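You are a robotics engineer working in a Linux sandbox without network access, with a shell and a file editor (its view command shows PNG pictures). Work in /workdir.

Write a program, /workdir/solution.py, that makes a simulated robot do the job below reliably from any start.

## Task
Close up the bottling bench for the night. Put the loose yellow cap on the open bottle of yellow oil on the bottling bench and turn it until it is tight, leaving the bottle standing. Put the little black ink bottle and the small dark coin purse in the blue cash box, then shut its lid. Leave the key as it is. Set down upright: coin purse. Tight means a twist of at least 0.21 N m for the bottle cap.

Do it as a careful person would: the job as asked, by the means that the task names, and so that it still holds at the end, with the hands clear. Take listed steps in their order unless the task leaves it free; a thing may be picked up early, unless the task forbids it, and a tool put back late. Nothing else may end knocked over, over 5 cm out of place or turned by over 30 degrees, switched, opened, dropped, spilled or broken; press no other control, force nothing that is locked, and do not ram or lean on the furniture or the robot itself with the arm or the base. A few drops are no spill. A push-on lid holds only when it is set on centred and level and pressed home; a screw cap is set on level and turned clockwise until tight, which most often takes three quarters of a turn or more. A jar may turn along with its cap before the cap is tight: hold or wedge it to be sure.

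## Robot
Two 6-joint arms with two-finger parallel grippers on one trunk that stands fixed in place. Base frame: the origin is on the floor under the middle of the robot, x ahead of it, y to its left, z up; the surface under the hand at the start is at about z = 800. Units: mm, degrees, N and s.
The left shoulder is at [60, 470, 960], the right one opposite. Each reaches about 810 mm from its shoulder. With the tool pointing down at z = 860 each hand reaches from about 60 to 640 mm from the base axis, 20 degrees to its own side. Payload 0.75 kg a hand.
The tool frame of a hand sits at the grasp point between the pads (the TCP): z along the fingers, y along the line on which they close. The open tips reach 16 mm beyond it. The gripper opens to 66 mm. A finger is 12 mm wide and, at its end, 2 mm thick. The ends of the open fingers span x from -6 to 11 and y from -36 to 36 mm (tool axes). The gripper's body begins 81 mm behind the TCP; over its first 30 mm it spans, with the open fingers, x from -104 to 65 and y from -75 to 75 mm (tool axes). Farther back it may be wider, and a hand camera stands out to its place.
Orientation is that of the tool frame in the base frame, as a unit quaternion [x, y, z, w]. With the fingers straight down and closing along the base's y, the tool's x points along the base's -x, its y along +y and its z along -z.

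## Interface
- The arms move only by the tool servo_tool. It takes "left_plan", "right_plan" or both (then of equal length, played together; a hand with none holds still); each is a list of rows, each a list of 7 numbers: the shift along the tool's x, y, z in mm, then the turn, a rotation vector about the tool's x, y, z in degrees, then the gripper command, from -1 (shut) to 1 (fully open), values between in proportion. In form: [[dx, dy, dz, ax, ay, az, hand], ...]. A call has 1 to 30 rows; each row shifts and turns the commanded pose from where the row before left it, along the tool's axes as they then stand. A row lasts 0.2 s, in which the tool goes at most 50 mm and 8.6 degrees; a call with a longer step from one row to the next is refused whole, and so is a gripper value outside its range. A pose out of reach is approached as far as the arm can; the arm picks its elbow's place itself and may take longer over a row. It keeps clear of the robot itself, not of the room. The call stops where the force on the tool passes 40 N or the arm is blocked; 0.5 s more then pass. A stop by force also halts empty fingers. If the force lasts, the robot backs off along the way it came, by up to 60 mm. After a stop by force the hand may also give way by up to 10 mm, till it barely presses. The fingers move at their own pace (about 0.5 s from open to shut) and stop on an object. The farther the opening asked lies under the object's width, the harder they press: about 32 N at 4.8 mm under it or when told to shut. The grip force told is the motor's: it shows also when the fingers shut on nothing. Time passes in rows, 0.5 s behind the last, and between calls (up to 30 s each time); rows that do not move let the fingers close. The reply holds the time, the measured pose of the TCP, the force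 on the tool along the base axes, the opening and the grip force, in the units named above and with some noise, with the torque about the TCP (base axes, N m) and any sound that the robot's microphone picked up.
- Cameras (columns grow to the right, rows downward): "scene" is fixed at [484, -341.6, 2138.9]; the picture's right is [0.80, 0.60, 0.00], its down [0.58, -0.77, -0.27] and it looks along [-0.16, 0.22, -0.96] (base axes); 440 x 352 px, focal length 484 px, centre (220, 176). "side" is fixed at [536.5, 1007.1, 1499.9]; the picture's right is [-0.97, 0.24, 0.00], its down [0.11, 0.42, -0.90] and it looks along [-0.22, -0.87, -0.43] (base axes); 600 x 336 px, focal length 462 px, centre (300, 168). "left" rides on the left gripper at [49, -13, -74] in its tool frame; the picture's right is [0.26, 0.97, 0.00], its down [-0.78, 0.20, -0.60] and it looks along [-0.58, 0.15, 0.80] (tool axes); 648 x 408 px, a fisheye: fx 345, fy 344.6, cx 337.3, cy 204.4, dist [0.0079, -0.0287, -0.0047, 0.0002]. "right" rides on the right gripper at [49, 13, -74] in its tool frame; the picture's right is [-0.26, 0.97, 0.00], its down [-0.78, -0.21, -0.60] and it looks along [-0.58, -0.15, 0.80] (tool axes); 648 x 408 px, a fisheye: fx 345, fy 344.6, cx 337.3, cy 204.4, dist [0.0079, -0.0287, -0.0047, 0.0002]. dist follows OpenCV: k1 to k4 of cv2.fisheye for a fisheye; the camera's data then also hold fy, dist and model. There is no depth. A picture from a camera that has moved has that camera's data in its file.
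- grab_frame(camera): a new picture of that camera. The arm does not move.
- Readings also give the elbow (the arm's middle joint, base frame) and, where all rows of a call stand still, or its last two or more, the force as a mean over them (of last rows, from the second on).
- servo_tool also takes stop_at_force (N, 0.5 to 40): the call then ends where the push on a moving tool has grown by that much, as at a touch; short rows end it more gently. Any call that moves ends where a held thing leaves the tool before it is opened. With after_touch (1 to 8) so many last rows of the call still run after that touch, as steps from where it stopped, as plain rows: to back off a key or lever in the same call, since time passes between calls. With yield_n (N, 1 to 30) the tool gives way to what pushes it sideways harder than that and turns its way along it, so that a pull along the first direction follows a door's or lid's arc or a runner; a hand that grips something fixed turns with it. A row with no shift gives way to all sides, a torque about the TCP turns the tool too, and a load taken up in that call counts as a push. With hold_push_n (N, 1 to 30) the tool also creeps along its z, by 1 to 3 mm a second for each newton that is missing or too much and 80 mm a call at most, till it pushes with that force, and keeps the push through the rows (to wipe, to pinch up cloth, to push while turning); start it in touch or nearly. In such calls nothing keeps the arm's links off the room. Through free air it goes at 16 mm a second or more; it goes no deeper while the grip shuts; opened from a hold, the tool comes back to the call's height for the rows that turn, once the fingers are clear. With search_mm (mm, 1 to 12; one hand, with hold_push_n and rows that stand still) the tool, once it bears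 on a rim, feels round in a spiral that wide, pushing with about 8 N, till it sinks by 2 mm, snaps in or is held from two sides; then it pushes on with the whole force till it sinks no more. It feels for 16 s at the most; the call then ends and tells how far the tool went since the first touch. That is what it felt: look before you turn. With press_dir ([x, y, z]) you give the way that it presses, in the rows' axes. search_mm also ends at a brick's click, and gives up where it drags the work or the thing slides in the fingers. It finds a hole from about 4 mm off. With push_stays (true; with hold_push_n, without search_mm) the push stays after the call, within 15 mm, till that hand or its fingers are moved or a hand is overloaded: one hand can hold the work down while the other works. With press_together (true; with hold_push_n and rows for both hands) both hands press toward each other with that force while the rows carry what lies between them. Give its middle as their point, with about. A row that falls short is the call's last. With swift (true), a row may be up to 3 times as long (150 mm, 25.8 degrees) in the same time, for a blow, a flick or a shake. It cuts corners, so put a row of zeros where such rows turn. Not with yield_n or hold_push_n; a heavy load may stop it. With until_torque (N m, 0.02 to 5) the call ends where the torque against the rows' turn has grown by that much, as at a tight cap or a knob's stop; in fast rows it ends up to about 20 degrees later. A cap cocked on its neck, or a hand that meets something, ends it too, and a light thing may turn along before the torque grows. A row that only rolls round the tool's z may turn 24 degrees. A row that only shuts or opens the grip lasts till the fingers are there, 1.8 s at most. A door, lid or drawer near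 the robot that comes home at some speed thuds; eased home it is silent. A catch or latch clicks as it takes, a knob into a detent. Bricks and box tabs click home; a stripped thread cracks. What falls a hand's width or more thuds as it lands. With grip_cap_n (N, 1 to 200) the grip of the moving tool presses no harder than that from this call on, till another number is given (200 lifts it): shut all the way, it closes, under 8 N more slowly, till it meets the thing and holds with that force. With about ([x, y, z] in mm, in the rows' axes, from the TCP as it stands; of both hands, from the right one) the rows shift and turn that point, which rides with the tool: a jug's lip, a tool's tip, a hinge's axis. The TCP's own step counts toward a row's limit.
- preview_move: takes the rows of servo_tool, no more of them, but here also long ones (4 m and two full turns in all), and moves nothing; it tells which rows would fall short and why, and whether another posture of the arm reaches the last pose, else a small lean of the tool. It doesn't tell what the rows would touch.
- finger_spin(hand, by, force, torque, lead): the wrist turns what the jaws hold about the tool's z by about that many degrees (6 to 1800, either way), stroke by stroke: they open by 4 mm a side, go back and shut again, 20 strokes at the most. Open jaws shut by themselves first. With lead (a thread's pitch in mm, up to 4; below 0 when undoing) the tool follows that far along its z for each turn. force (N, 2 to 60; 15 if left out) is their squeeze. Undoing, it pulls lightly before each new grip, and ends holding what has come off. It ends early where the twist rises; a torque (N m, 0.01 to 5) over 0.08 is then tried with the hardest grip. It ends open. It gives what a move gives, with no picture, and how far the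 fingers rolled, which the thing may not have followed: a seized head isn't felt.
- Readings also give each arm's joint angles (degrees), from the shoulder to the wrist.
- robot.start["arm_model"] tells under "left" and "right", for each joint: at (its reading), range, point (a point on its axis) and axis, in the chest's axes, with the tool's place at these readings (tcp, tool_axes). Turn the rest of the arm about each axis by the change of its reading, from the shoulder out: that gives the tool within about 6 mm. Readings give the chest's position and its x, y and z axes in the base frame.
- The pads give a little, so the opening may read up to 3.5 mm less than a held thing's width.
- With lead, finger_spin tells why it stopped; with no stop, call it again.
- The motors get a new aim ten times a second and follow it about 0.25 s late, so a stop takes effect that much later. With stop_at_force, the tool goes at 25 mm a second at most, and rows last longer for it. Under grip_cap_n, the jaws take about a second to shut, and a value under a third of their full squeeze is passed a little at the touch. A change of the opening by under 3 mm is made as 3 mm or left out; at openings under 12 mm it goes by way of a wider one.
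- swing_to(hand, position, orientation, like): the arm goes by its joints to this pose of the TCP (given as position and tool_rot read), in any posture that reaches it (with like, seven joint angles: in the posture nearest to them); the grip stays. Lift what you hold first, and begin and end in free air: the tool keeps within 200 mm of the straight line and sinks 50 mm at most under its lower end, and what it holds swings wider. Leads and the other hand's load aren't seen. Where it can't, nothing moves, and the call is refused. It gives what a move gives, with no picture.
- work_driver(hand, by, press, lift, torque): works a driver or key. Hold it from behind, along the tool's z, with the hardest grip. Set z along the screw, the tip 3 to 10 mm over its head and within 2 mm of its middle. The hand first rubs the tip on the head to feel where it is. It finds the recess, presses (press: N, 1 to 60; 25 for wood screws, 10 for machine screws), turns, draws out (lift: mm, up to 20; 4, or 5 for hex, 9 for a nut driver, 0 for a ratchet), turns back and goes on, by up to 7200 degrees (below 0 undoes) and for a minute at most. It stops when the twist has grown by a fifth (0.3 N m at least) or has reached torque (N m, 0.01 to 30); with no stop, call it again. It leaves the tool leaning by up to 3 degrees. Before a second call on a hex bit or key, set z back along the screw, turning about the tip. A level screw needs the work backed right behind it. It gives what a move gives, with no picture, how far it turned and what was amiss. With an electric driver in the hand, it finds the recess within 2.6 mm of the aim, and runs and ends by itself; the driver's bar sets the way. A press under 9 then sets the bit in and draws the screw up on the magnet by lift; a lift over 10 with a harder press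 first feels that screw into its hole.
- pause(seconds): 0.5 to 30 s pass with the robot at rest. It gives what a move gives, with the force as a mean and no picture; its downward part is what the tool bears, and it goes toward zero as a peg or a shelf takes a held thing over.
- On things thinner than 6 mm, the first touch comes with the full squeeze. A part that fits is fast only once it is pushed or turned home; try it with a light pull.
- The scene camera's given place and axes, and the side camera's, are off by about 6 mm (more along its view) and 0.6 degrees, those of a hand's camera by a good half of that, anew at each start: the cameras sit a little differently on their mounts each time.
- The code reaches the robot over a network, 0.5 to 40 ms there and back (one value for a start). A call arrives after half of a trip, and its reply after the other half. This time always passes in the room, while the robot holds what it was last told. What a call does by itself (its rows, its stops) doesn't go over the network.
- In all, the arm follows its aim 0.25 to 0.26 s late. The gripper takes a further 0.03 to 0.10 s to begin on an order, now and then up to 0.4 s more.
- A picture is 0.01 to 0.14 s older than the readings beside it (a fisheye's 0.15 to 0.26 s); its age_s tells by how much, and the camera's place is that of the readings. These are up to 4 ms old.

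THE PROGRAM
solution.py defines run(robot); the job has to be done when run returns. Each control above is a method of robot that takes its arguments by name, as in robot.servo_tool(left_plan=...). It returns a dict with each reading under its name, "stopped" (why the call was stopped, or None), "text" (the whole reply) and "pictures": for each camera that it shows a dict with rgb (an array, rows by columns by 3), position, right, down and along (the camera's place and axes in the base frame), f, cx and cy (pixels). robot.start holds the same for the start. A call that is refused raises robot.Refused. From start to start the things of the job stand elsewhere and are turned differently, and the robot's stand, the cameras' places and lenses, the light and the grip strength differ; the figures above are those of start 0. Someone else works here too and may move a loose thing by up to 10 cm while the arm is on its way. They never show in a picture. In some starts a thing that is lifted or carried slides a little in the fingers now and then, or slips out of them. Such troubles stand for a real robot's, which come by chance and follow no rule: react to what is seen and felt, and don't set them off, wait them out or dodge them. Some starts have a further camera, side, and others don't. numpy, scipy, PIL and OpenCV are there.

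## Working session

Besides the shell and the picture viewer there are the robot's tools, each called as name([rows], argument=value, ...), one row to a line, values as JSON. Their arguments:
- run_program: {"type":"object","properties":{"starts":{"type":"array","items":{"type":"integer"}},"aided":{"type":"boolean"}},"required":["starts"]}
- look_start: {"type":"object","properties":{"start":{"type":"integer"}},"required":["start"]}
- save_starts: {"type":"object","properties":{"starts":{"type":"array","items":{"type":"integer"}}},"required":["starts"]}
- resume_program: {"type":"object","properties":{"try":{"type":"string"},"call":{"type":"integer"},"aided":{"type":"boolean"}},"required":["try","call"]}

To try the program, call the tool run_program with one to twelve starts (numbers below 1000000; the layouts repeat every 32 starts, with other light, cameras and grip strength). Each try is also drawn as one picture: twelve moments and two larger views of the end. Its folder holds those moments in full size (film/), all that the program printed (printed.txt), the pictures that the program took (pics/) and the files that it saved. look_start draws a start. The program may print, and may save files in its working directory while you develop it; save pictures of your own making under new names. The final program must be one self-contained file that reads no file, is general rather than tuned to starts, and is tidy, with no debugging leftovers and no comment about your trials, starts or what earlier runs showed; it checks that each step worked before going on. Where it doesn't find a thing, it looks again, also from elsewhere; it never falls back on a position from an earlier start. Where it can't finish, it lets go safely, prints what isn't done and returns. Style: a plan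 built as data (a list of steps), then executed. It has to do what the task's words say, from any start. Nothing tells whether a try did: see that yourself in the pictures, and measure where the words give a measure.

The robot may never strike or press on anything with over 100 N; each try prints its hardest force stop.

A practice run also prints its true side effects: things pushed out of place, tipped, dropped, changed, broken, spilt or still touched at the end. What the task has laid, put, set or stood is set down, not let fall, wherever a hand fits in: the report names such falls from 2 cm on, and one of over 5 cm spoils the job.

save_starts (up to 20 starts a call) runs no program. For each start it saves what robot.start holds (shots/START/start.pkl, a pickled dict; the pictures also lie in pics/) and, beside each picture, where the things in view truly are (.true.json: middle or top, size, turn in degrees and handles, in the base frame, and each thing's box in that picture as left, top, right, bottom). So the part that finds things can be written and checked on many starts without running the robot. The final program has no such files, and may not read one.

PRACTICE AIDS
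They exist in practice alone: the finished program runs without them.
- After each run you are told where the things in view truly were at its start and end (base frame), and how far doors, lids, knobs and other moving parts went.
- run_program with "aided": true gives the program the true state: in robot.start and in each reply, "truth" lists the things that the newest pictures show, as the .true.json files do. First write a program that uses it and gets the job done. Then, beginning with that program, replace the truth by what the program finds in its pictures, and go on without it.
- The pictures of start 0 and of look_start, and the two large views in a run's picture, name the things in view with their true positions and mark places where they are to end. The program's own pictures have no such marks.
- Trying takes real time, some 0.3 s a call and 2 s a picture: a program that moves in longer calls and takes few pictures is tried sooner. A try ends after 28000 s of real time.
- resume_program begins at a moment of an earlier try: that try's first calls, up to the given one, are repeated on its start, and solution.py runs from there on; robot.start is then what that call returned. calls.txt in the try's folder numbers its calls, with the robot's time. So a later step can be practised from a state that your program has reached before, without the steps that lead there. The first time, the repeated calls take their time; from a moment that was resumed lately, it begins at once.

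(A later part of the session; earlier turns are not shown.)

```bash
cd /workdir && ls parts && cat final.sh mk.sh && md5sum solution.py && wc -l solution.py && for f in parts/p[0-9]_*.py; do echo "== $f"; head -3 $f | cat -A | cut -c1-110; echo ...; tail -3 $f | cat -A | cut -c1-110; done
```

```text
base0.py
dbg.py
exp1.py
exp10.py
exp11.py
exp12.py
exp13.py
exp14.py
exp2.py
exp3.py
exp4.py
exp5.py
exp6.py
exp7.py
exp8.py
exp9.py
expc.py
p0_head.py
p1_kin.py
p2_view.py
p3_map.py
p4_outline.py
p4a.py
p5_arm.py
p5x.py
p6_job.py
p7_plan.py
res.py
#!/bin/sh
cd /workdir; cat parts/p[0-9]_*.py | python3 -c "import sys;open('solution.py','w').write(sys.stdin.read().rstrip('\n')+'\n')"; python3 -c "import solution;print(len(solution.PLAN))"; rm -rf __pycache__; md5sum solution.py
#!/bin/sh
cd /workdir; cat parts/p[0-9]_*.py "$@" parts/dbg.py > solution.py; python3 -c "import ast;ast.parse(open('solution.py').read())"
4f6c09731d59eb657b959600573f9f24  solution.py
1819 solution.py
== parts/p0_head.py
"""Close up the bottling bench: cap the oil bottle, stow the ink and the purse, shut the cash box.$
$
Units are mm, degrees, N and N m, in the robot's base frame. The arms' readings are a few mm and$
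...
    return Pose(point - axes @ np.array(anchor, float), axes)$
$
$
== parts/p1_kin.py
# ---------------------------------------------------------------- kinematics$
$
class Chain:$
...
        return place + self.error[self.BASE], tool @ rot(mount[3:]) @ view.mount[1], slope$
$
$
== parts/p2_view.py
# ---------------------------------------------------------------- pictures$
$
# One finger in the tool frame, y counted from its pad: the three edges that the camera sees against$
...
    return mount, np.linalg.inv(np.linalg.inv(certainty + 1e-4 * np.eye(6)) + np.diag([0.15] * 3 + [0.01] * 3)
$
$
== parts/p3_map.py
# ---------------------------------------------------------------- self-calibration$
$
Link = namedtuple("Link", "first second rays_first rays_second weights")$
...
            self.adjust(self.views, self.chains, self.links, (1.5, 1.5))$
$
$
== parts/p4_outline.py
# ---------------------------------------------------------------- things$
$
UPRIGHT, TOPPLED = np.eye(3), rot([-90, 0, 0]) @ rot([0, 0, 90])$
...
    return guess, ringed(guess)$
$
$
== parts/p5_arm.py
# ---------------------------------------------------------------- arms$
$
WIDE_OPEN = 66.0$
...
        self.follow([self.aim])$
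$
$
== parts/p6_job.py
# ---------------------------------------------------------------- the job$
$
HOVER = 45.0            # how far over a grasp the hand begins and ends$
...
            arm.glide(pose.shifted(-36 * towards(bearing(pose.axes[:, 2]))), 3)$
            arm.glide(arm.tool().shifted(UP * HOVER))$
        self.check_lid(0)$
== parts/p7_plan.py
# ---------------------------------------------------------------- the plan$
$
# A step needs the results of some earlier ones; those do nothing while their result still holds.$
...
    print("Not done: " + "; ".join(step.name for step in undone) + "." if undone else "The bench is closed up.
$
$
```

```bash
cd /workdir && sed -n 1,480p solution.py
```

```text
"""Close up the bottling bench: cap the oil bottle, stow the ink and the purse, shut the cash box.

Units are mm, degrees, N and N m, in the robot's base frame. The arms' readings are a few mm and
degrees off, so each arm first calibrates itself on the bench's wood grain. Things are then found by
fitting their outlines, moves are checked against a model of the bench, and every step is verified.
"""
import contextlib
import copy
import functools
import itertools
from collections import namedtuple

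import cv2
import numpy as np
from scipy.optimize import differential_evolution
from scipy.spatial.transform import Rotation

BENCH_Z = 800.0
UP = np.array([0.0, 0.0, 1.0])
PINCH = np.array([2.5, 0.0, 10.0])      # the middle of the pads' ends, in the tool frame


class Failed(Exception):
    """A step did not work; the message says what was seen or felt."""


# ---------------------------------------------------------------- geometry

def rot(vector):
    """Rotation matrix of a rotation vector."""
    return cv2.Rodrigues(np.radians(np.asarray(vector, float)))[0]


def rotvec(matrix):
    return Rotation.from_matrix(matrix).as_rotvec(degrees=True)


def norm(vectors):
    return np.linalg.norm(vectors, axis=-1)


def wrap(angle, period=360.0):
    return (angle + period / 2) % period - period / 2


def bearing(vector):
    return np.degrees(np.arctan2(vector[1], vector[0]))


def towards(angle):
    """Level unit vector with this bearing."""
    return np.array([np.cos(np.radians(angle)), np.sin(np.radians(angle)), 0.0])


def tilt(matrix):
    """Angle between a frame's z and the vertical."""
    return np.degrees(np.arccos(np.clip(matrix[2, 2], -1, 1)))


def lattice(xs, ys, zs):
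    return np.stack(np.meshgrid(xs, ys, zs, indexing="ij"), -1).reshape(-1, 3).astype(float)


def blur(image, sigma):
    return cv2.GaussianBlur(image, (0, 0), sigma)


class Pose(namedtuple("Pose", "place axes")):
    """A frame: its origin, and its axes as columns."""

    def __matmul__(self, inner):
        return Pose(self.outward(inner.place), self.axes @ inner.axes)

    def inverse(self):
        return Pose(-self.place @ self.axes, self.axes.T)

    def outward(self, points):
        return self.place + np.asarray(points, float) @ self.axes.T

    def inward(self, points):
        return (points - self.place) @ self.axes

    def shifted(self, by):
        return Pose(self.place + by, self.axes)

    def turned(self, vector, pivot):
        return Pose(pivot + rot(vector) @ (self.place - pivot), rot(vector) @ self.axes)

    def toward(self, other, share):
        return Pose(self.place + share * (other.place - self.place),
                    self.axes @ rot(share * rotvec(self.axes.T @ other.axes)))


def standing(x, y, z=BENCH_Z, yaw=0.0):
    return Pose(np.array([x, y, z], float), rot(UP * yaw))


def hand_pose(point, yaw, lean=0.0, anchor=(0, 0, 0)):
    """The tool with its anchor at this point, fingers down, camera facing yaw; lean tips the fingers that way."""
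    axes = rot(UP * yaw) @ np.diag([-1.0, 1.0, -1.0]) @ rot([0, -lean, 0])
    return Pose(point - axes @ np.array(anchor, float), axes)


# ---------------------------------------------------------------- kinematics

class Chain:
    """One arm's kinematics, and the errors that part its readings from the truth."""

    JOINTS = [0, 1, 3, 4, 5, 6]
    # Errors: six joint offsets, sag of shoulder and elbow, shift of the base, shift and turn of the camera.
    OFFSET, SAG, BASE, MOUNT = slice(0, 6), slice(6, 8), slice(8, 11), slice(11, 17)
    SPREAD = np.array([1.5, 1.0, 1.5, 4.0, 3.0, 3.0, 0.5, 0.7, 3.0, 3.0, 3.0, 3.0, 3.0, 3.0, 0.4, 0.4, 0.4])

    def __init__(self, start, side):
        model = start["arm_model"][side]
        chest, axes = np.array(start["chest position"]), np.array(start["chest axes"])
        self.limits = np.array(model["range"])[self.JOINTS]
        self.points = chest + np.array(model["point"])[self.JOINTS] @ axes
        self.axes = np.array(model["axis"])[self.JOINTS] @ axes
        self.tcp = chest + np.array(model["tcp"]) @ axes
        self.tool = rot(rotvec((np.array(model["tool_axes"]) @ axes).T))
        self.tcp, self.tool, self.axes, self.points = self.forward(-np.array(model["at"])[self.JOINTS])
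        self.shoulder = self.points[1]
        upper, fore = self.points[2] - self.points[1], self.points[4] - self.points[2]
        self.lengths = norm(upper), norm(fore), norm(self.tcp - self.points[4])
        self.pitches = np.arctan2(upper[0], upper[2]), np.arctan2(fore[0], fore[2])
        self.signs = np.sign(self.axes[range(6), [2, 1, 1, 2, 1, 2]])
        self.error = np.zeros(len(self.SPREAD))

    def forward(self, joints):
        """Tool position and axes, and each joint's axis and point."""
        turn, shift, axes, points = np.eye(3), np.zeros(3), [], []
        for axis, point, angle in zip(self.axes, self.points, joints):
            axes.append(turn @ axis)
            points.append(turn @ point + shift)
            step = rot(axes[-1] * angle)
            turn, shift = step @ turn, step @ (shift - points[-1]) + points[-1]
        return turn @ self.tcp + shift, turn @ self.tool, np.array(axes), np.array(points)

    def inverse(self, position, axes):
        """Elbow-up joint angles, and the reach left over (negative if out of reach)."""
        upper, fore, hand = self.lengths
        wrist = position - hand * axes[:, 2] - self.shoulder
        spare = upper + fore - norm(wrist)
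        span = np.clip(norm(wrist), 50.0, upper + fore - 0.01)
        heading, pitch = np.arctan2(wrist[1], wrist[0]), np.arctan2(norm(wrist[:2]), wrist[2])
        rise = pitch - np.arccos((upper ** 2 + span ** 2 - fore ** 2) / (2 * upper * span))
        fall = pitch + np.arccos((fore ** 2 + span ** 2 - upper ** 2) / (2 * fore * span))
        forearm = rot([0, 0, np.degrees(heading)]) @ rot([0, np.degrees(fall - self.pitches[1]), 0])
        rest = forearm.T @ axes @ self.tool.T
        joints = [heading, rise - self.pitches[0], fall - self.pitches[1] - rise + self.pitches[0],
                  np.arctan2(rest[1, 2], rest[0, 2]), np.arccos(np.clip(rest[2, 2], -1, 1)),
                  np.arctan2(rest[2, 1], -rest[2, 0])]
        return np.degrees(joints) * self.signs, spare

    def loads(self, joints):
        """Measures of the arm's own weight about the shoulder and the elbow."""
        points = self.forward(joints)[3]
        out = norm(points[:, :2] - self.shoulder[:2]) / 1000
        out[2] *= np.sign((points[2] - self.shoulder)[:2] @ (points[4] - self.shoulder)[:2])
        weights = np.array([1.0, 1.0, 1.0, 1.5])
        return np.array([weights @ out[2:], weights @ (out[2:] - out[2])])

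    def softness(self, joints):
        """How far each motor's aim has to lead its joint to bear the arm's weight, and to overcome its friction."""
        load = self.loads(joints)[0]
        return np.array([0, 0.64 * (1 - load), -0.1, 0, 0, 0]), np.array([0.15, 0.65 + 0.26 * load, 0.3, 0.05, 0.17, 0.12])

    def offsets(self, joints):
        offsets = self.error[self.OFFSET].copy()
        offsets[1:3] += self.error[self.SAG] * self.loads(joints)
        return offsets

    def true_tool(self, joints):
        """Where the tool is when the motors read these angles."""
        position, axes = self.forward(joints + self.offsets(joints))[:2]
        return Pose(position + self.error[self.BASE], axes)

    def motor_angles(self, position, axes):
        """What the motors read when the tool truly is at this pose."""
        joints = self.inverse(position - self.error[self.BASE], axes)[0]
        return joints - self.offsets(joints)

    def camera(self, view):
        """Modelled place and axes of the hand's camera, and their derivative by the errors."""
        position, tool, axes, points = self.forward(view.joints + self.offsets(view.joints))
        mount = self.error[self.MOUNT]
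        place = position + tool @ (view.mount[0] + mount[:3])
        by_joint = np.vstack([np.radians(np.cross(axes, place - points)).T, axes.T])
        slope = np.hstack([by_joint, by_joint[:, 1:3] * self.loads(view.joints), np.eye(6, 3),
                           np.kron(np.eye(2), tool)])
        return place + self.error[self.BASE], tool @ rot(mount[3:]) @ view.mount[1], slope


# ---------------------------------------------------------------- pictures

# One finger in the tool frame, y counted from its pad: the three edges that the camera sees against
# the room, and two convex parts that hold all of it.
FINGER_EDGES = [((8.45, 4.2, 14.3), (13.8, 15.1, -11.7), 10), ((0.6, 0.0, 16.3), (6.0, 0.0, 16.3), 5),
                ((-14.45, 3.6, -19.7), (-2.1, 0.15, 14.3), 10)]
FINGER_PARTS = [np.vstack([lattice([-2, 8.5], [-0.3, 4], [16.6]), lattice([-21, 19], [3, 25], [-36])]),
                np.vstack([lattice([-17, 17], [2, 22], [-24]), lattice([-24, 24], [2, 36], [-42, -66])])]


class View:
    """A picture with its camera, and its colours relative to the bench's wood."""

    def __init__(self, picture):
        self.place = np.array(picture["position"], float)
        self.axes = rot(rotvec(np.column_stack([picture["right"], picture["down"], picture["along"]])))
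        self.focal = np.array([picture["f"], picture.get("fy", picture["f"])])
        self.centre = np.array([picture["cx"], picture["cy"]])
        self.fisheye = np.r_[1.0, picture["dist"]] if picture.get("model") == "fisheye" else None
        self.rgb = np.asarray(picture["rgb"], np.float32)
        self.free = np.ones(self.rgb.shape[:2], np.uint8)
        self.chain = self.joints = self.mount = self.opening = None
        self.texture = self.covered = self.flattened_at = None

        level = np.log(blur(self.rgb, 0.7) + 6)
        tones = np.dstack([level[..., 0] - level[..., 1], level[..., 2] - level[..., 1], level[..., 1]])
        woody = (abs(tones[..., 0] - 0.16) < 0.19) & (abs(tones[..., 1] + 0.31) < 0.19) & (tones[..., 2] > 4.4)
        wood = np.median(tones[woody], axis=0) if woody.mean() > 0.02 else np.float32([0.1, -0.26, 5.2])
        self.red, self.blue, self.bright = np.moveaxis(tones - wood, 2, 0)
        self.cold = level[..., 2] - level[..., 0]

    def ride_on(self, chain, read, opening):
        """Note the hand that carries the camera, from its pose as read."""
        self.chain, self.joints, self.opening = chain, chain.inverse(*read)[0], opening
        self.mount = read.inverse() @ Pose(self.place, self.axes)
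        self.follow_hand()

    def follow_hand(self):
        """Put the camera where the arm's model has it, and mask the fingers."""
        self.place, self.axes, _ = self.chain.camera(self)
        self.free, tool = np.ones_like(self.free), self.chain.true_tool(self.joints)
        self.free = self.without([tool.outward((part + [0, self.opening / 2, 0]) * [1, side, 1])
                                  for part in FINGER_PARTS for side in (-1, 1)]).free

    def project(self, points):
        seen = (points - self.place) @ self.axes
        if self.fisheye is None:
            return seen[..., :2] / np.maximum(seen[..., 2:], 1.0) * self.focal + self.centre
        radius = np.hypot(seen[..., 0], seen[..., 1]) + 1e-9
        angle = np.minimum(np.arctan2(radius, seen[..., 2]), 1.45)
        bent = angle * np.polyval(self.fisheye[::-1], angle * angle)
        return seen[..., :2] * (bent / radius)[..., None] * self.focal + self.centre

    def hull(self, points):
        """Indices, in order, of the points that outline a convex body."""
        rays = points - self.place
        ahead = rays.mean(0) / norm(rays.mean(0))
        right = np.cross(self.axes[:, 1], ahead)
        flat = rays @ np.column_stack([right, np.cross(ahead, right)]) / np.maximum(rays @ ahead, 1.0)[:, None]
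        return cv2.convexHull(np.float32(flat * 1000), returnPoints=False).ravel()

    def polygon(self, points):
        """Outline of a convex body, in pixels."""
        corners = points[self.hull(points)]
        dense = np.linspace(corners, np.roll(corners, -1, axis=0), 8, endpoint=False, axis=1)
        return np.float32(np.clip(self.project(dense.reshape(-1, 3)), -4000, 4000))

    def silhouette(self, parts):
        mask = np.zeros_like(self.free)
        for part in parts:
            cv2.fillPoly(mask, [np.int32(self.polygon(part) * 16)], 1, shift=4)
        return mask

    def without(self, parts):
        """A copy that leaves out the pixels behind these convex parts, with a margin."""
        view = copy.copy(self)
        margin = np.ones((5, 5) if self.chain is None else (9, 9), np.uint8)
        view.free = self.free * (1 - cv2.dilate(self.silhouette(parts), margin))
        return view

    def is_free(self, pixels):
        return cv2.remap(self.free, np.float32(pixels)[None], None, cv2.INTER_NEAREST)[0] > 0

    def sample(self, image, points):
        """An image's values at rows of points in the room."""
        return cv2.remap(np.float32(image), np.float32(self.project(points)), None, cv2.INTER_LINEAR)


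def find_edges(image, pixels, normals, reach):
    """Along each normal, the offset and size of the image's steepest rise."""
    steps = np.arange(-reach - 1.5, reach + 1.6, 0.5)
    spots = np.float32(pixels[:, None] + normals[:, None] * steps[:, None])
    values = cv2.remap(image, spots, None, cv2.INTER_LINEAR, borderMode=cv2.BORDER_REPLICATE)
    rise = cv2.GaussianBlur(values[:, 4:] - values[:, :-4], (5, 1), 1)
    best = rise[:, 1:-1].argmax(1) + 1
    before, peak, after = (rise[np.arange(len(best)), best + k] for k in (-1, 0, 1))
    fine = np.clip((before - after) / np.minimum(2 * (before - 2 * peak + after), -1e-9), -1, 1)
    return steps[2:-2][best] + 0.5 * fine, peak


def edge_normals(view, points, tangents):
    """Pixels of outline points, and the outline's outward normals there."""
    pixels = view.project(points)
    along = view.project(points + 0.1 * tangents / norm(tangents)[:, None]) - pixels
    return pixels, along[:, ::-1] * [1, -1] / (norm(along)[:, None] + 1e-12)


def robust_fit(misfit, values, spread, scale, rounds=3):
    """Gauss-Newton on a misfit in pixels, with outliers played down and the values held near zero."""
    for _ in range(rounds):
        errors = misfit(values)
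        slope = np.array([misfit(values + step) - errors for step in np.eye(len(values)) * 0.01]).T / 0.01
        weights = 1 / (1 + (errors / scale) ** 2) ** 2 / (0.25 + 0.1 * scale ** 2)
        certainty = slope.T @ (slope * weights[:, None])
        values = values - np.linalg.solve(certainty + np.diag(spread ** -2.0),
                                          slope.T @ (errors * weights) + values / spread ** 2)
    return values, certainty


def fit_mount(views):
    """Shift and turn of a hand's camera on its mount, from the open fingers' edges, with their certainty."""
    view = views[0]
    saved = view.place, view.axes
    image = np.mean([each.rgb.max(2) for each in views], axis=0, dtype=np.float32)
    points, tangents = [], []
    for (first, last, count), side in itertools.product(FINGER_EDGES, (-1, 1)):
        points += list((np.linspace(first, last, count) + [0, view.opening / 2, 0]) * [1, side, 1])
        tangents += [np.subtract(last, first) * [side, 1, side]] * count
    points, tangents = np.array(points), np.array(tangents)

    def seen_with(mount):
        view.place, view.axes = view.mount[0] + mount[:3], rot(mount[3:]) @ view.mount[1]
        return view.project(points)

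    mount = np.zeros(6)
    for reach in (30, 20, 10, 5, 3):
        seen_with(mount)
        pixels, normals = edge_normals(view, points, tangents)
        found = pixels + normals * find_edges(image, pixels, normals, reach)[0][:, None]
        mount, certainty = robust_fit(lambda guess: ((seen_with(guess) - found) * normals).sum(1), mount,
                                      Chain.SPREAD[Chain.MOUNT], reach / 2)
    view.place, view.axes = saved
    return mount, np.linalg.inv(np.linalg.inv(certainty + 1e-4 * np.eye(6)) + np.diag([0.15] * 3 + [0.01] * 3))


# ---------------------------------------------------------------- self-calibration

Link = namedtuple("Link", "first second rays_first rays_second weights")


class BenchMap:
    """Ties pictures together by the bench's wood, and solves for the cameras and the arms' errors."""

    CELL = 1.5
    VIEW_SPREAD = np.array([0.6, 0.6, 0.6, 0.1, 0.1, 0.1])
    SCENE_SPREAD = np.array([5.0, 5.0, 9.0, 0.45, 0.45, 0.45])

    def __init__(self, scene, chains):
        xs, ys = np.arange(200, 950, self.CELL), np.arange(-750, 750, self.CELL)
        self.grid = np.float32(np.dstack([*np.meshgrid(xs, ys, indexing="ij"), np.full((len(xs), len(ys)), BENCH_Z)]))
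        self.scene, self.scene_given = scene, (scene.place, scene.axes)
        self.chains, self.mounts = chains, {}
        self.views, self.links = [scene], []
        self.flatten(scene)

    def wood(self, view):
        mask = ((abs(view.red) < 0.13) & (abs(view.blue + 0.12) < 0.3) & (view.blue + 3 * view.red > -0.2)
                & (view.bright > -0.85))
        mask = cv2.morphologyEx(np.uint8(mask), cv2.MORPH_CLOSE, np.ones((5, 5), np.uint8))
        return cv2.morphologyEx(mask, cv2.MORPH_OPEN, np.ones((7, 7), np.uint8)) * view.free

    def pixels(self, view):
        """Where each cell of the bench lies in a picture."""
        coarse = cv2.resize(self.grid, None, fx=0.5, fy=0.5, interpolation=cv2.INTER_AREA)
        return cv2.resize(np.float32(view.project(coarse)), self.grid.shape[1::-1], interpolation=cv2.INTER_LINEAR)

    def flatten(self, view):
        """Draw the fine pattern of the wood from above, with the long grain toned down."""
        pixels, height = self.pixels(view), view.place[2] - BENCH_Z
        rim = np.ones((5, 5) if view.chain is None else (9, 9), np.uint8)
        mask = cv2.remap(cv2.erode(self.wood(view), rim, borderValue=0), pixels, None, cv2.INTER_NEAREST)
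        mask = np.float32(mask * (norm(self.grid[..., :2] - np.float32(view.place[:2])) < 1.7 * height))
        grey = blur(np.log(view.rgb @ np.float32([0.25, 0.35, 0.4]) + 8), 0.35 * self.CELL * view.focal[0] / height)
        grey = cv2.remap(grey, pixels, None, cv2.INTER_LINEAR)

        def smooth(image, across, along):
            both = cv2.GaussianBlur(np.dstack([image * mask, mask]), (0, 0), sigmaX=along, sigmaY=across)
            return both[..., 0] / (both[..., 1] + 1e-4)

        fine = np.tanh((smooth(grey, 0.9, 1.3) - smooth(grey, 3.5, 3.5)) / 0.05)
        view.texture = np.tanh(3 * (fine - 0.75 * smooth(fine, 0.1, 7.0))) * mask
        view.covered, view.flattened_at = mask, (view.place, view.axes)

    def match(self, first, second, reach, half):
        """Patches of wood that both pictures show, each weighted by how sharply it matches."""
        span = int(np.ceil(reach / self.CELL))
        edge, found = half + span, []
        shared = cv2.blur(first.covered * second.covered, (2 * half + 1, 2 * half + 1))
        for i, j in itertools.product(*(range(edge, size - edge, 20) for size in shared.shape)):
            if shared[i, j] < 0.5:
                continue
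            inner = np.s_[i - half:i + half + 1, j - half:j + half + 1]
            patch, window = first.texture[inner], second.texture[i - edge:i + edge + 1, j - edge:j + edge + 1]
            energy = np.maximum(cv2.matchTemplate(window ** 2, first.covered[inner], cv2.TM_CCORR), 0)
            score = cv2.matchTemplate(window, patch, cv2.TM_CCORR) / np.sqrt((energy + 1) * ((patch ** 2).sum() + 1))
            k, m = np.unravel_index(score.argmax(), score.shape)
            if score[k, m] < 0.4 or not (0 < k < 2 * span and 0 < m < 2 * span):
                continue
            top = np.float64(score[k - 1:k + 2, m - 1:m + 2])
            cross = (top[0, 2] + top[2, 0] - top[0, 0] - top[2, 2]) / 4
            bend = np.array([[2 * top[1, 1] - top[0, 1] - top[2, 1], cross],
                             [cross, 2 * top[1, 1] - top[1, 0] - top[1, 2]]])
            sharpness, directions = np.linalg.eigh(bend)
            if sharpness[0] < 0.004:
                continue
            fine = np.linalg.solve(bend, [top[2, 1] - top[0, 1], top[1, 2] - top[1, 0]]) / 2
            shift = np.r_[(np.array([k, m]) - span + np.clip(fine, -1, 1)) * self.CELL, 0]
            found.append(((self.grid[i, j] - first.flattened_at[0]) @ first.flattened_at[1],
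                          (self.grid[i, j] + shift - second.flattened_at[0]) @ second.flattened_at[1],
                          (directions * np.sqrt(sharpness / 0.2)).T / (0.25 + 0.8 * (1 - top[1, 1]))))
        return [Link(first, second, *map(np.array, zip(*found)))] if len(found) >= 4 else []

    @staticmethod
    def misfit(link):
        """Weighted gaps on the bench between a link's matched rays, and their derivative by the two poses."""
        spots, slopes = [], []
        for view, rays, sign in ((link.first, link.rays_first, 1), (link.second, link.rays_second, -1)):
            rays = rays @ view.axes.T
            rays = rays * (BENCH_Z - view.place[2]) / rays[:, 2:]
            by_shift = np.concatenate([np.tile(np.eye(2), (len(rays), 1, 1)), -rays[:, :2, None] / rays[:, 2:, None]], 2)
            spots.append((view.place + rays)[:, :2])
            slopes += [sign * by_shift, sign * np.radians(np.cross(rays[:, None], by_shift))]
        gaps, slope = spots[0] - spots[1], np.concatenate(slopes, 2)
        # Gaps count relative to the cameras' height, or shrinking the whole map would pass for a better fit.
        slope[:, :, [2, 8]] -= gaps[..., None] / (link.first.place[2] + link.second.place[2] - 2 * BENCH_Z)
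        return (link.weights @ gaps[..., None])[..., 0], link.weights @ slope

    def adjust(self, views, chains, links, scales):
        """Move these views and arms' errors to fit the links; outliers are cut ever finer by the scales."""
        sizes = [6] * len(views) + [len(Chain.SPREAD)] * len(chains)
        slots = dict(zip(views + chains, np.split(np.arange(sum(sizes)), np.cumsum(sizes))))
        for scale in scales:
            normal, pull = np.zeros((sum(sizes), sum(sizes))), np.zeros(sum(sizes))

            def add(errors, *blocks):
                blocks = [(slots[owner], slope) for owner, slope in blocks if owner in slots]
                index, slope = np.concatenate([b[0] for b in blocks]), np.hstack([b[1] for b in blocks])
                normal[np.ix_(index, index)] += slope.T @ slope
                pull[index] += slope.T @ errors

            for chain in chains:
                add(chain.error / Chain.SPREAD, (chain, np.diag(1 / Chain.SPREAD)))
                if chain in self.mounts:
                    mount, certainty = self.mounts[chain]
                    root = np.linalg.cholesky(certainty).T
                    add(root @ (chain.error[Chain.MOUNT] - mount), (chain, root @ np.eye(len(chain.error))[Chain.MOUNT]))
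            for view in views:
                if view.chain is None:
                    (place, axes), slope, spread = self.scene_given, np.eye(6), self.SCENE_SPREAD
                else:
                    (place, axes, slope), spread = view.chain.camera(view), self.VIEW_SPREAD
                add(np.r_[view.place - place, rotvec(view.axes @ axes.T)] / spread,
                    (view, np.diag(1 / spread)), (view.chain, -slope / spread[:, None]))
            for link in links:
                gaps, slope = self.misfit(link)
                trust = 1 / (1 + (gaps ** 2).sum(1) / scale ** 2)
                slope = (slope * trust[:, None, None]).reshape(-1, 12)
                add((gaps * trust[:, None]).ravel(), (link.first, slope[:, :6]), (link.second, slope[:, 6:]))
            step = -np.linalg.solve(normal, pull)
            for view in views:
                view.place, view.axes = view.place + step[slots[view][:3]], rot(step[slots[view][3:]]) @ view.axes
            for chain in chains:
                chain.error = chain.error + step[slots[chain]]

    def eye(self, chain):
        """Where an arm's camera sits in its tool frame."""
        return next(view for view in self.views if view.chain is chain).mount[0] + chain.error[Chain.MOUNT][:3]

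    def bare_wood(self, vacated):
        """A function that tells how far a place lies within bare wood; the spot around one point counts as bare."""
        bare = (sum(view.covered for view in self.views) >= 3) | (norm(self.grid[..., :2] - vacated[:2]) < 45)
        depths = cv2.distanceTransform(np.pad(np.uint8(bare)[1:-1, 1:-1], 1), cv2.DIST_L2, 5) * self.CELL
        return lambda place: depths[tuple(np.int32((place - self.grid[0, 0])[:2] / self.CELL))]

    def neighbours(self, view, count):
        others = [other for other in self.views if other is not view]
```

```bash
cd /workdir && sed -n 480,900p solution.py
```

```text
        others = [other for other in self.views if other is not view]
        return sorted(others, key=lambda other: -(other.covered[::4, ::4] * view.covered[::4, ::4]).sum())[:count]

    def agreement(self, links):
        """How many of the links' patches agree with the poses, and what share of all that is."""
        good = np.concatenate([norm(self.misfit(link)[0]) < 2.5 for link in links] + [[False]])
        return good.sum(), good.mean()

    def calibrate(self, views):
        """Take in one arm's pictures from a round over the bench; tells whether they agree."""
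        chain, earlier = views[0].chain, self.links
        self.mounts[chain] = fit_mount(views)
        chain.error[Chain.MOUNT] = self.mounts[chain][0]
        for view in views:
            view.follow_hand()
        self.views += views
        for reach, half, scales in ((54, 26, (60, 40, 25, 15, 10, 6, 4)), (18, 20, (20, 12, 8, 5, 3, 2)),
                                    (6, 16, (5, 3, 2, 1.5)), (4.5, 16, (2, 1.5, 1.5))):
            for view in [self.scene] + views:
                self.flatten(view)
            pairs = {frozenset((view, other)): (view, other)
                     for view in views for other in self.neighbours(view, 3) + [self.scene]}
            links = [link for pair in pairs.values() for link in self.match(*pair, reach, half)]
            self.links = earlier + links
            self.adjust(self.views, self.chains, self.links, scales)
        count, share = self.agreement(links)
        return count > 150 and share > 0.6 and (abs(chain.error) < 5 * Chain.SPREAD).all()

    def learn(self, view):
        """Tie one more picture to the wood, and refine its arm's errors with it."""
        self.flatten(view)
        links = [link for other in self.neighbours(view, 3) for link in self.match(view, other, 7.5, 16)]
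        modelled = view.place, view.axes
        self.adjust([view], [], links, (8, 4, 2, 1.5))
        count, share = self.agreement(links)
        if count < 20 or share < 0.5:
            view.place, view.axes = modelled
        elif len(self.views) < 40:
            self.views, self.links = self.views + [view], self.links + links
            self.adjust(self.views, self.chains, self.links, (1.5, 1.5))


# ---------------------------------------------------------------- things

UPRIGHT, TOPPLED = np.eye(3), rot([-90, 0, 0]) @ rot([0, 0, 90])
PLAIN = 0.024       # the most detail that a plain surface shows


def rings(*circles, count=40):
    """Points on level circles, each given as (radius, height)."""
    angles = np.linspace(0, 2 * np.pi, count, endpoint=False)
    return np.vstack([np.column_stack([r * np.cos(angles), r * np.sin(angles), np.full(count, z)]) for r, z in circles])


def rounded_box(low, high, radius):
    """Points on the corners of a box with rounded edges."""
    spokes = lattice([0, 1], [0, 1], [0, 1])[1:]
    middle, half = (np.array(high) + low) / 2, (np.array(high) - low) / 2
    corner = half - radius + radius * spokes / norm(spokes)[:, None]
    return np.vstack([middle + corner * signs for signs in lattice([-1, 1], [-1, 1], [-1, 1])])


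def block(low, high, radius=0.0):
    """A solid to keep clear of, a box with its upright edges rounded: rows of middle, axes, half sizes and radius."""
    return np.vstack([(np.array(high) + low) / 2, np.eye(3), (np.array(high) - low) / 2, [radius, radius, 0]])


def column(radius, low, high):
    return block([-radius, -radius, low], [radius, radius, high], radius)


def posed(solids, pose):
    solids = np.array(solids)
    solids[:, 0], solids[:, 1:4] = pose.outward(solids[:, 0]), pose.axes @ solids[:, 1:4]
    return list(solids)


def distances(points, solids):
    """Distance of each point from the nearest solid; negative inside."""
    solids = np.asarray(solids)
    beyond = abs((points - solids[:, :1]) @ solids[:, 1:4]) - solids[:, 4:5] + solids[:, 5:]

    def joined(first, second):
        return np.hypot(np.maximum(first, 0), np.maximum(second, 0)) + np.minimum(np.maximum(first, second), 0)

    return joined(joined(beyond[..., 0], beyond[..., 1]) - solids[:, 5:, 0], beyond[..., 2]).min(0)


class Thing:
    """A thing's shape about the middle of its foot, and its pose.

    Subclasses give the convex parts that show its colour and the solids to keep clear of.
    """

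    name = colour = None
    period = 0          # turn about the vertical after which it looks the same; 0 if it is round
    state = 0.0         # a measure that changes its shape, where it has one
    rests = (UPRIGHT,)  # the ways in which it can rest; each comes from the one before by a fall to the left
    mark = None         # a grid on a detail that tells foot from top if the outline does not, and how far round it shows
    grip_span = 0.0     # how far along its x from the middle it may be gripped
    pivoting = 1.0      # how far it is taken to turn between the pads; large only where its outline shows that

    def __init__(self, pose=standing(0, 0, 0)):
        self.pose = pose

    def at(self, pose=None, state=None):
        other = copy.copy(self)
        other.pose, other.state = pose or self.pose, self.state if state is None else state
        return other

    def varied(self, values, frame=np.eye(3)):
        """A copy shifted and turned about its middle, along a frame's axes, and with its state changed."""
        pose = self.pose.turned(frame @ values[3:6], self.middle()).shifted(frame @ values[:3])
        return self.at(pose, self.state + values[6])

    def rested(self, height=BENCH_Z):
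        return self.at(self.pose.shifted(UP * (height - np.vstack([self.pose.place, *self.parts()])[:, 2].min())))

    def twin(self):
        """A copy with foot and top swapped."""
        return self.at(self.pose.turned(180 * self.pose.axes[:, int(self.lies_flat())], np.vstack(self.parts()).mean(0)))

    def falls(self):
        """How many falls it is away from standing."""
        return int(np.argmax([rest[2] @ self.pose.axes[2] for rest in self.rests]))

    def lies(self):
        """Whether it is on its side."""
        return abs(tilt(self.pose.axes) - 90) < 45

    def lies_flat(self):
        """Whether it is on one of the faces by which it is gripped."""
        return self.pose.axes[2, 1] > 0.7

    def gripped(self, heading, turn, lean, along, height):
        """The pose of a tool that takes it, and a copy posed in that tool's frame, with its width between the fingers.

        A lying thing can also be taken by its foot and top, beside any clasp; one that lies flat has to be.
        A round thing on its top gets its frame from the grasp, so that it is later tipped about the fingers' line.
        """
        yaw, width, pose = heading + turn, type(self).width, self.pose
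        if self.period or self.lies():
            yaw = bearing(pose.axes[:, 2 * self.lies()]) + 180 * (turn > 0)
        elif self.falls():
            pose = pose.turned(UP * (yaw - bearing(-pose.axes[:, 0])), pose.place)
        if self.lies() and (abs(turn) > 85 or self.lies_flat()):
            width = np.vstack(self.shape())[:, 2].max()
            yaw, along, height = yaw + 90, np.sign(along) * self.grip_span, width / 2
        point = pose.outward([along, 0, height])
        tool = hand_pose(point + UP * max(BENCH_Z + 8.5 - point[2], 0), yaw, lean, PINCH)
        held = self.at(tool.inverse() @ pose)
        held.width = width
        return tool, held

    def middle(self):
        return self.pose.outward(self.shape()[0].mean(0))

    def parts(self):
        return [self.pose.outward(part) for part in self.shape()]

    def core(self, share):
        """Points inside, this share of the way from each part's middle to its surface."""
        return np.vstack([part.mean(0) + share * (part[::5] - part.mean(0)) for part in self.parts()])

    def solids(self):
        return posed(self.bulk(), self.pose)


class Cap(Thing):
    name, colour, width, grip_heights, pivoting = "bottle cap", "yellow", 31.0, (8.5, 8.5), 6.0
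    rests = (UPRIGHT, TOPPLED, rot([-90, 0, 0]) @ TOPPLED)
    mark = rings((2, 0.5), (5, 0.5), (8, 0.5), (11, 0.5)).reshape(4, -1, 3), 72
    SHAPE = [rings((15.5, 0.5), (15.6, 14.5))]

    def shape(self):
        return self.SHAPE

    def bulk(self):
        return [column(15.5, 0, 15)]


class Ink(Thing):
    name, colour, width, grip_heights = "ink bottle", "dark", 26.5, (10, 25)
    rests = (UPRIGHT, TOPPLED)
    SHAPE = [rings((12.5, 0), (13, 26)), rings((8.7, 24), (8.7, 51))]

    def shape(self):
        return self.SHAPE

    def bulk(self):
        return [column(13.5, 0, 36), column(9, 36, 51)]


class Purse(Thing):
    name, colour, width, grip_heights, grip_span, period = "coin purse", "dark", 26.0, (17, 46), 18, 180
    rests = (UPRIGHT, TOPPLED, TOPPLED @ TOPPLED)
    mark = lattice(range(-9, 10, 3), [0], [61, 62.5, 64]).reshape(7, -1, 3), 107
    SHAPE = [rounded_box([-34.4, -12.5, 0], [34.4, 12.5, 56.5], 9.5)]

    def shape(self):
        return self.SHAPE

    def bulk(self):
        return [block([-35, -13, 0], [35, 13, 57], 5), block([-12, -6, 57], [12, 6, 65])]


class Bottle(Thing):
    """The oil is what shows; the state is its depth."""

    name, colour, width, grip_heights, state = "oil bottle", "oil", 29.0, (210, 210), 150.0
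    HEIGHT, BY_THE_CAP = 224.0, (220.5, 220.5)

    def seated_cap(self):
        return Cap(self.pose.shifted(UP * (self.HEIGHT - 9)))

    def holds(self, thing):
        return norm(thing.middle() - self.seated_cap().middle()) < 15

    def shape(self):
        return [rings((28, 4), (28, self.state))]

    def bulk(self):
        return [column(31, 0, 185), column(22, 185, 200), column(15, 200, self.HEIGHT)]


class CappedBottle(Cap):
    """Another clear bottle, which shows only by its cap."""

    name, rests, mark = "capped bottle", (UPRIGHT,), None
    SHAPE = [Cap.SHAPE[0] + UP * 212.5]

    def bulk(self):
        return Bottle().bulk() + [column(16, 212, 228)]


class CashBox(Thing):
    """x runs along the hinge and y from the lock to the hinge; the state is the lid's angle."""

    name, colour, period, state = "cash box", "blue", 360, 80.0
    FLOOR, WIDE_OPEN = 4.0, 105.0
    BODY, LID = rounded_box([-125, -82, 0], [125, 82, 55], 1), rounded_box([-125, -170, 0], [125, -2, 29], 5)

    def hinge(self):
        """The lid's frame in that of the box."""
        return Pose(np.array([0.0, 86.0, 55.0]), rot([-self.state, 0, 0]))

    def holds(self, thing):
        return (abs(self.pose.inward(thing.middle())) < [122, 81, 55]).all()

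    def shape(self):
        return [self.BODY, self.hinge().outward(self.LID)]

    def bulk(self):
        def walls(front, back, height):
            return ([block([-125, y, 0], [125, y + 3, height]) for y in (front, back - 3)]
                    + [block([x, front, 0], [x + 3, back, height]) for x in (-125, 122)])

        lock_and_key, top = block([-18, -113, 20], [18, -70, 44]), block([-125, -171, 24], [125, 0, 29])
        hook, handle = block([-8, -168, -21], [8, -152, 24]), block([-50, -110, 29], [50, -60, 38])
        return walls(-84, 84, 55) + [lock_and_key] + posed(walls(-171, 0, 29) + [top, hook, handle], self.hinge())


# ---------------------------------------------------------------- finding things

def colour_mask(view, colour):
    red, blue, bright = view.red, view.blue, view.bright
    if colour == "yellow":
        return (blue < -0.4) & (red > 0.01) & (bright > -1.1)
    if colour == "oil":
        return (blue + 3 * red < -0.17) & (blue < -0.08) & (abs(red) < 0.13) & (bright > -0.9)
    if colour == "blue":
        return (view.cold > 0.12) & (blue > 0.35)
    return (bright < -0.72) & (blue - red < 0.5) & (red > -0.2)


def edge_image(view, colour):
    """An image whose values rise from a thing of this colour to what surrounds it."""
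    red, green, blue = np.moveaxis(view.rgb, 2, 0)
    if colour == "yellow":
        return 60 * np.clip(view.blue - 3 * view.red, -1.1, 0.1)
    if colour == "oil":
        return 180 * np.clip(view.blue + 3 * view.red, -0.6, 0.05)
    if colour == "blue":
        return 1.2 * red - blue
    return np.maximum(green, 2 * blue - red)


def trace_outline(view, parts):
    """Evenly spread spots on the visible outline of convex parts: two corner indices and a share each."""
    points, polygons = np.vstack(parts), [view.polygon(part) for part in parts]
    spacing = max(2.0, sum(cv2.arcLength(polygon, True) for polygon in polygons) / 160)
    spots, offset = [], 0
    for part, own in zip(parts, polygons):
        first = view.hull(part) + offset
        second, offset = np.roll(first, -1), offset + len(part)
        ends = np.r_[0, np.cumsum(norm(view.project(points[second]) - view.project(points[first])) + 1e-6)]
        where = np.interp(np.arange(spacing / 2, ends[-1], spacing), ends, np.arange(len(ends)))
        first, second, share = first[np.int32(where)], second[np.int32(where)], where % 1
        pixels = view.project(points[first] + (points[second] - points[first]) * share[:, None])
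        spots += [spot for *spot, pixel in zip(first, second, share, pixels)
                  if all(cv2.pointPolygonTest(other, tuple(pixel), True) < -2 for other in polygons if other is not own)]
    return [np.array(each) for each in zip(*spots)]


def fit_outline(views, thing, spread, reaches, frame=np.eye(3)):
    """The thing, varied within the spread till its outline lies on the pictures' edges.

    Edges are sought within each reach in turn. Also gives the share of the visible outline that found a sharp edge.
    """
    basis = np.eye(7)[np.flatnonzero(spread)]
    values, support = np.zeros(len(basis)), 0.0
    images = [edge_image(view, thing.colour) for view in views]
    for reach in reaches:
        parts, sightings, credits = thing.varied(values @ basis, frame).parts(), [], []
        points = np.vstack(parts)
        for view, image in zip(views, images):
            outline = trace_outline(view, parts)
            if not outline:
                continue
            first, second, share = outline
            tangents = points[second] - points[first]
            pixels, normals = edge_normals(view, points[first] + tangents * share[:, None], tangents)
            span = np.clip(round(reach * view.focal[0] / norm(points.mean(0) - view.place)), 2, 30)
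            offsets, rises = find_edges(image, pixels, normals, span)
            found = pixels + normals * offsets[:, None]
            visible = view.is_free(pixels) & view.is_free(found - 2 * normals) & view.is_free(found + 2 * normals)
            sharpness = np.clip((rises - 3) / 12, 0, 1)
            weights = visible * sharpness * 2 / max(span, 3)
            sightings.append((view, first, second, share[:, None], found, normals * weights[:, None]))
            credits.append(np.where(visible, np.minimum(1.5 * sharpness, 1), np.nan))
        if not sightings:
            break

        def misfit(guess):
            moved = np.vstack(thing.varied(guess @ basis, frame).parts())
            return np.concatenate([((view.project(moved[a] + (moved[b] - moved[a]) * share) - found) * normals).sum(1)
                                   for view, a, b, share, found, normals in sightings])

        values = robust_fit(misfit, values, basis @ spread, 1.2)[0]
        credits = np.concatenate(credits) * (abs(misfit(values)) < 1)
        support = np.nansum(credits) / max(np.isfinite(credits).sum(), 10)
    return thing.varied(values @ basis, frame), support


def views_of(thing, views, others):
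    """The pictures that show some of a thing, less what other things hide of it."""
    points, shown = np.vstack(thing.parts()), []
    for view in views:
        if view.is_free(view.project(points)).any():
            rays = np.linspace(points[::9], view.place, 60, endpoint=False)[1:].reshape(-1, 3)
            view = view.without([part for other in others if distances(rays, other.solids()).min() < 3
                                 for part in other.parts()])
            shown += [view] if view.is_free(view.project(points)).mean() > 0.15 else []
    return shown


def likeness(views, thing):
    """Up to 1, by how far a thing is seen whole and its colour fills its outline and ends there."""
    contrasts, shares = [0.0], [0.15]
    for view in views:
        inside, coloured = view.silhouette(thing.parts()), colour_mask(view, thing.colour)
        margin = int(np.clip(np.sqrt(inside.sum()) / 4, 2, 12))
        around = cv2.dilate(inside, np.ones((2 * margin + 1,) * 2, np.uint8)) - inside
        filled, spilled = ((coloured * area * view.free).sum() / ((area * view.free).sum() + 3) for area in (inside, around))
        contrasts.append(filled - spilled)
        shares.append(view.is_free(view.project(np.vstack(thing.parts()))).mean())
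    return np.average(contrasts, weights=shares) * max(shares)


def colour_spots(views, thing, count):
    """Places on the bench where the pictures agree on a patch of a thing's colour and size."""
    size = np.sqrt(np.prod(np.ptp(np.vstack(thing.parts()), axis=0)[:2]))
    xs, ys = np.arange(212, 780, size / 8), np.arange(-650, 650, size / 8)
    grid = lattice(xs, ys, [thing.middle()[2]]).reshape(-1, len(ys), 3)
    votes, voters = 0.0, 1.0
    for view in views:
        seen = view.sample(np.dstack([colour_mask(view, thing.colour) * view.free, view.free]), grid)
        inner, outer = blur(seen, 2.2), blur(seen, 9)
        votes = votes + np.maximum(inner[..., 0] - inner[..., 1] * outer[..., 0] / (outer[..., 1] + 0.01), 0)
        voters = voters + inner[..., 1]
    votes = votes / voters ** 0.7
    peaks = (votes == cv2.dilate(votes, np.ones((9, 9), np.uint8))) & (votes > 0.05)
    return grid[peaks][np.argsort(-votes[peaks])[:count]]


def best_fill(views, thing, spot):
    """The place near a spot, and the turn, at which most of a thing shows its colour."""
    middle, size = thing.middle(), np.ptp(np.vstack(thing.parts()), axis=0)[:2].max()
    points = np.vstack([thing.core(0.5), thing.core(0.9)])
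    period = 360 if thing.lies() else thing.period
    places = spot + lattice(*[np.linspace(-0.4, 0.4, 11) * size] * 2, [0])
    yaws = np.arange(0, max(period, 1), 10)
    trials = np.vstack([places[:, None] + (points - middle) @ rot(UP * yaw).T for yaw in yaws])
    fill = sum(view.sample(blur(np.float32(colour_mask(view, thing.colour) - 0.7) * view.free, 2), trials).sum(1)
               for view in views)
    turn, place = divmod(fill.argmax(), len(places))
    return thing.at(thing.pose.turned(UP * yaws[turn], middle).shifted(places[place] - middle))


def refine(views, thing, others, reach):
    """Fit a resting thing to the pictures; also gives a score, from 0 if it is not seen to about 1.

    The score allows for the box's blue tinting what stands in it, and for glare and shadow spoiling the colours.
    """
    views = views_of(thing, views, others)
    if not views:
        return thing, 0.0
    turns, changes = thing.period or thing.lies(), type(thing).state and len(views) > 1
    spread = [reach, reach, 0, 0, 0, 10 * bool(turns), 10 * bool(changes)]
    thing, support = fit_outline(views, thing, spread, np.geomspace(reach, 2, 4))
    tinted = any(other.colour == "blue" and other.holds(thing) for other in others)
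    return thing, support * max(likeness(views, thing) * (2 if tinted else 1), 0.15)


def best_fit(fits):
    return max(fits, key=lambda fit: fit[1], default=(None, 0.0))


def search(views, thing, others, effort):
    """The best match on the bench for a resting thing, and its score; more effort tries more places."""
    size = np.ptp(np.vstack(thing.parts()), axis=0)[:2].max()
```

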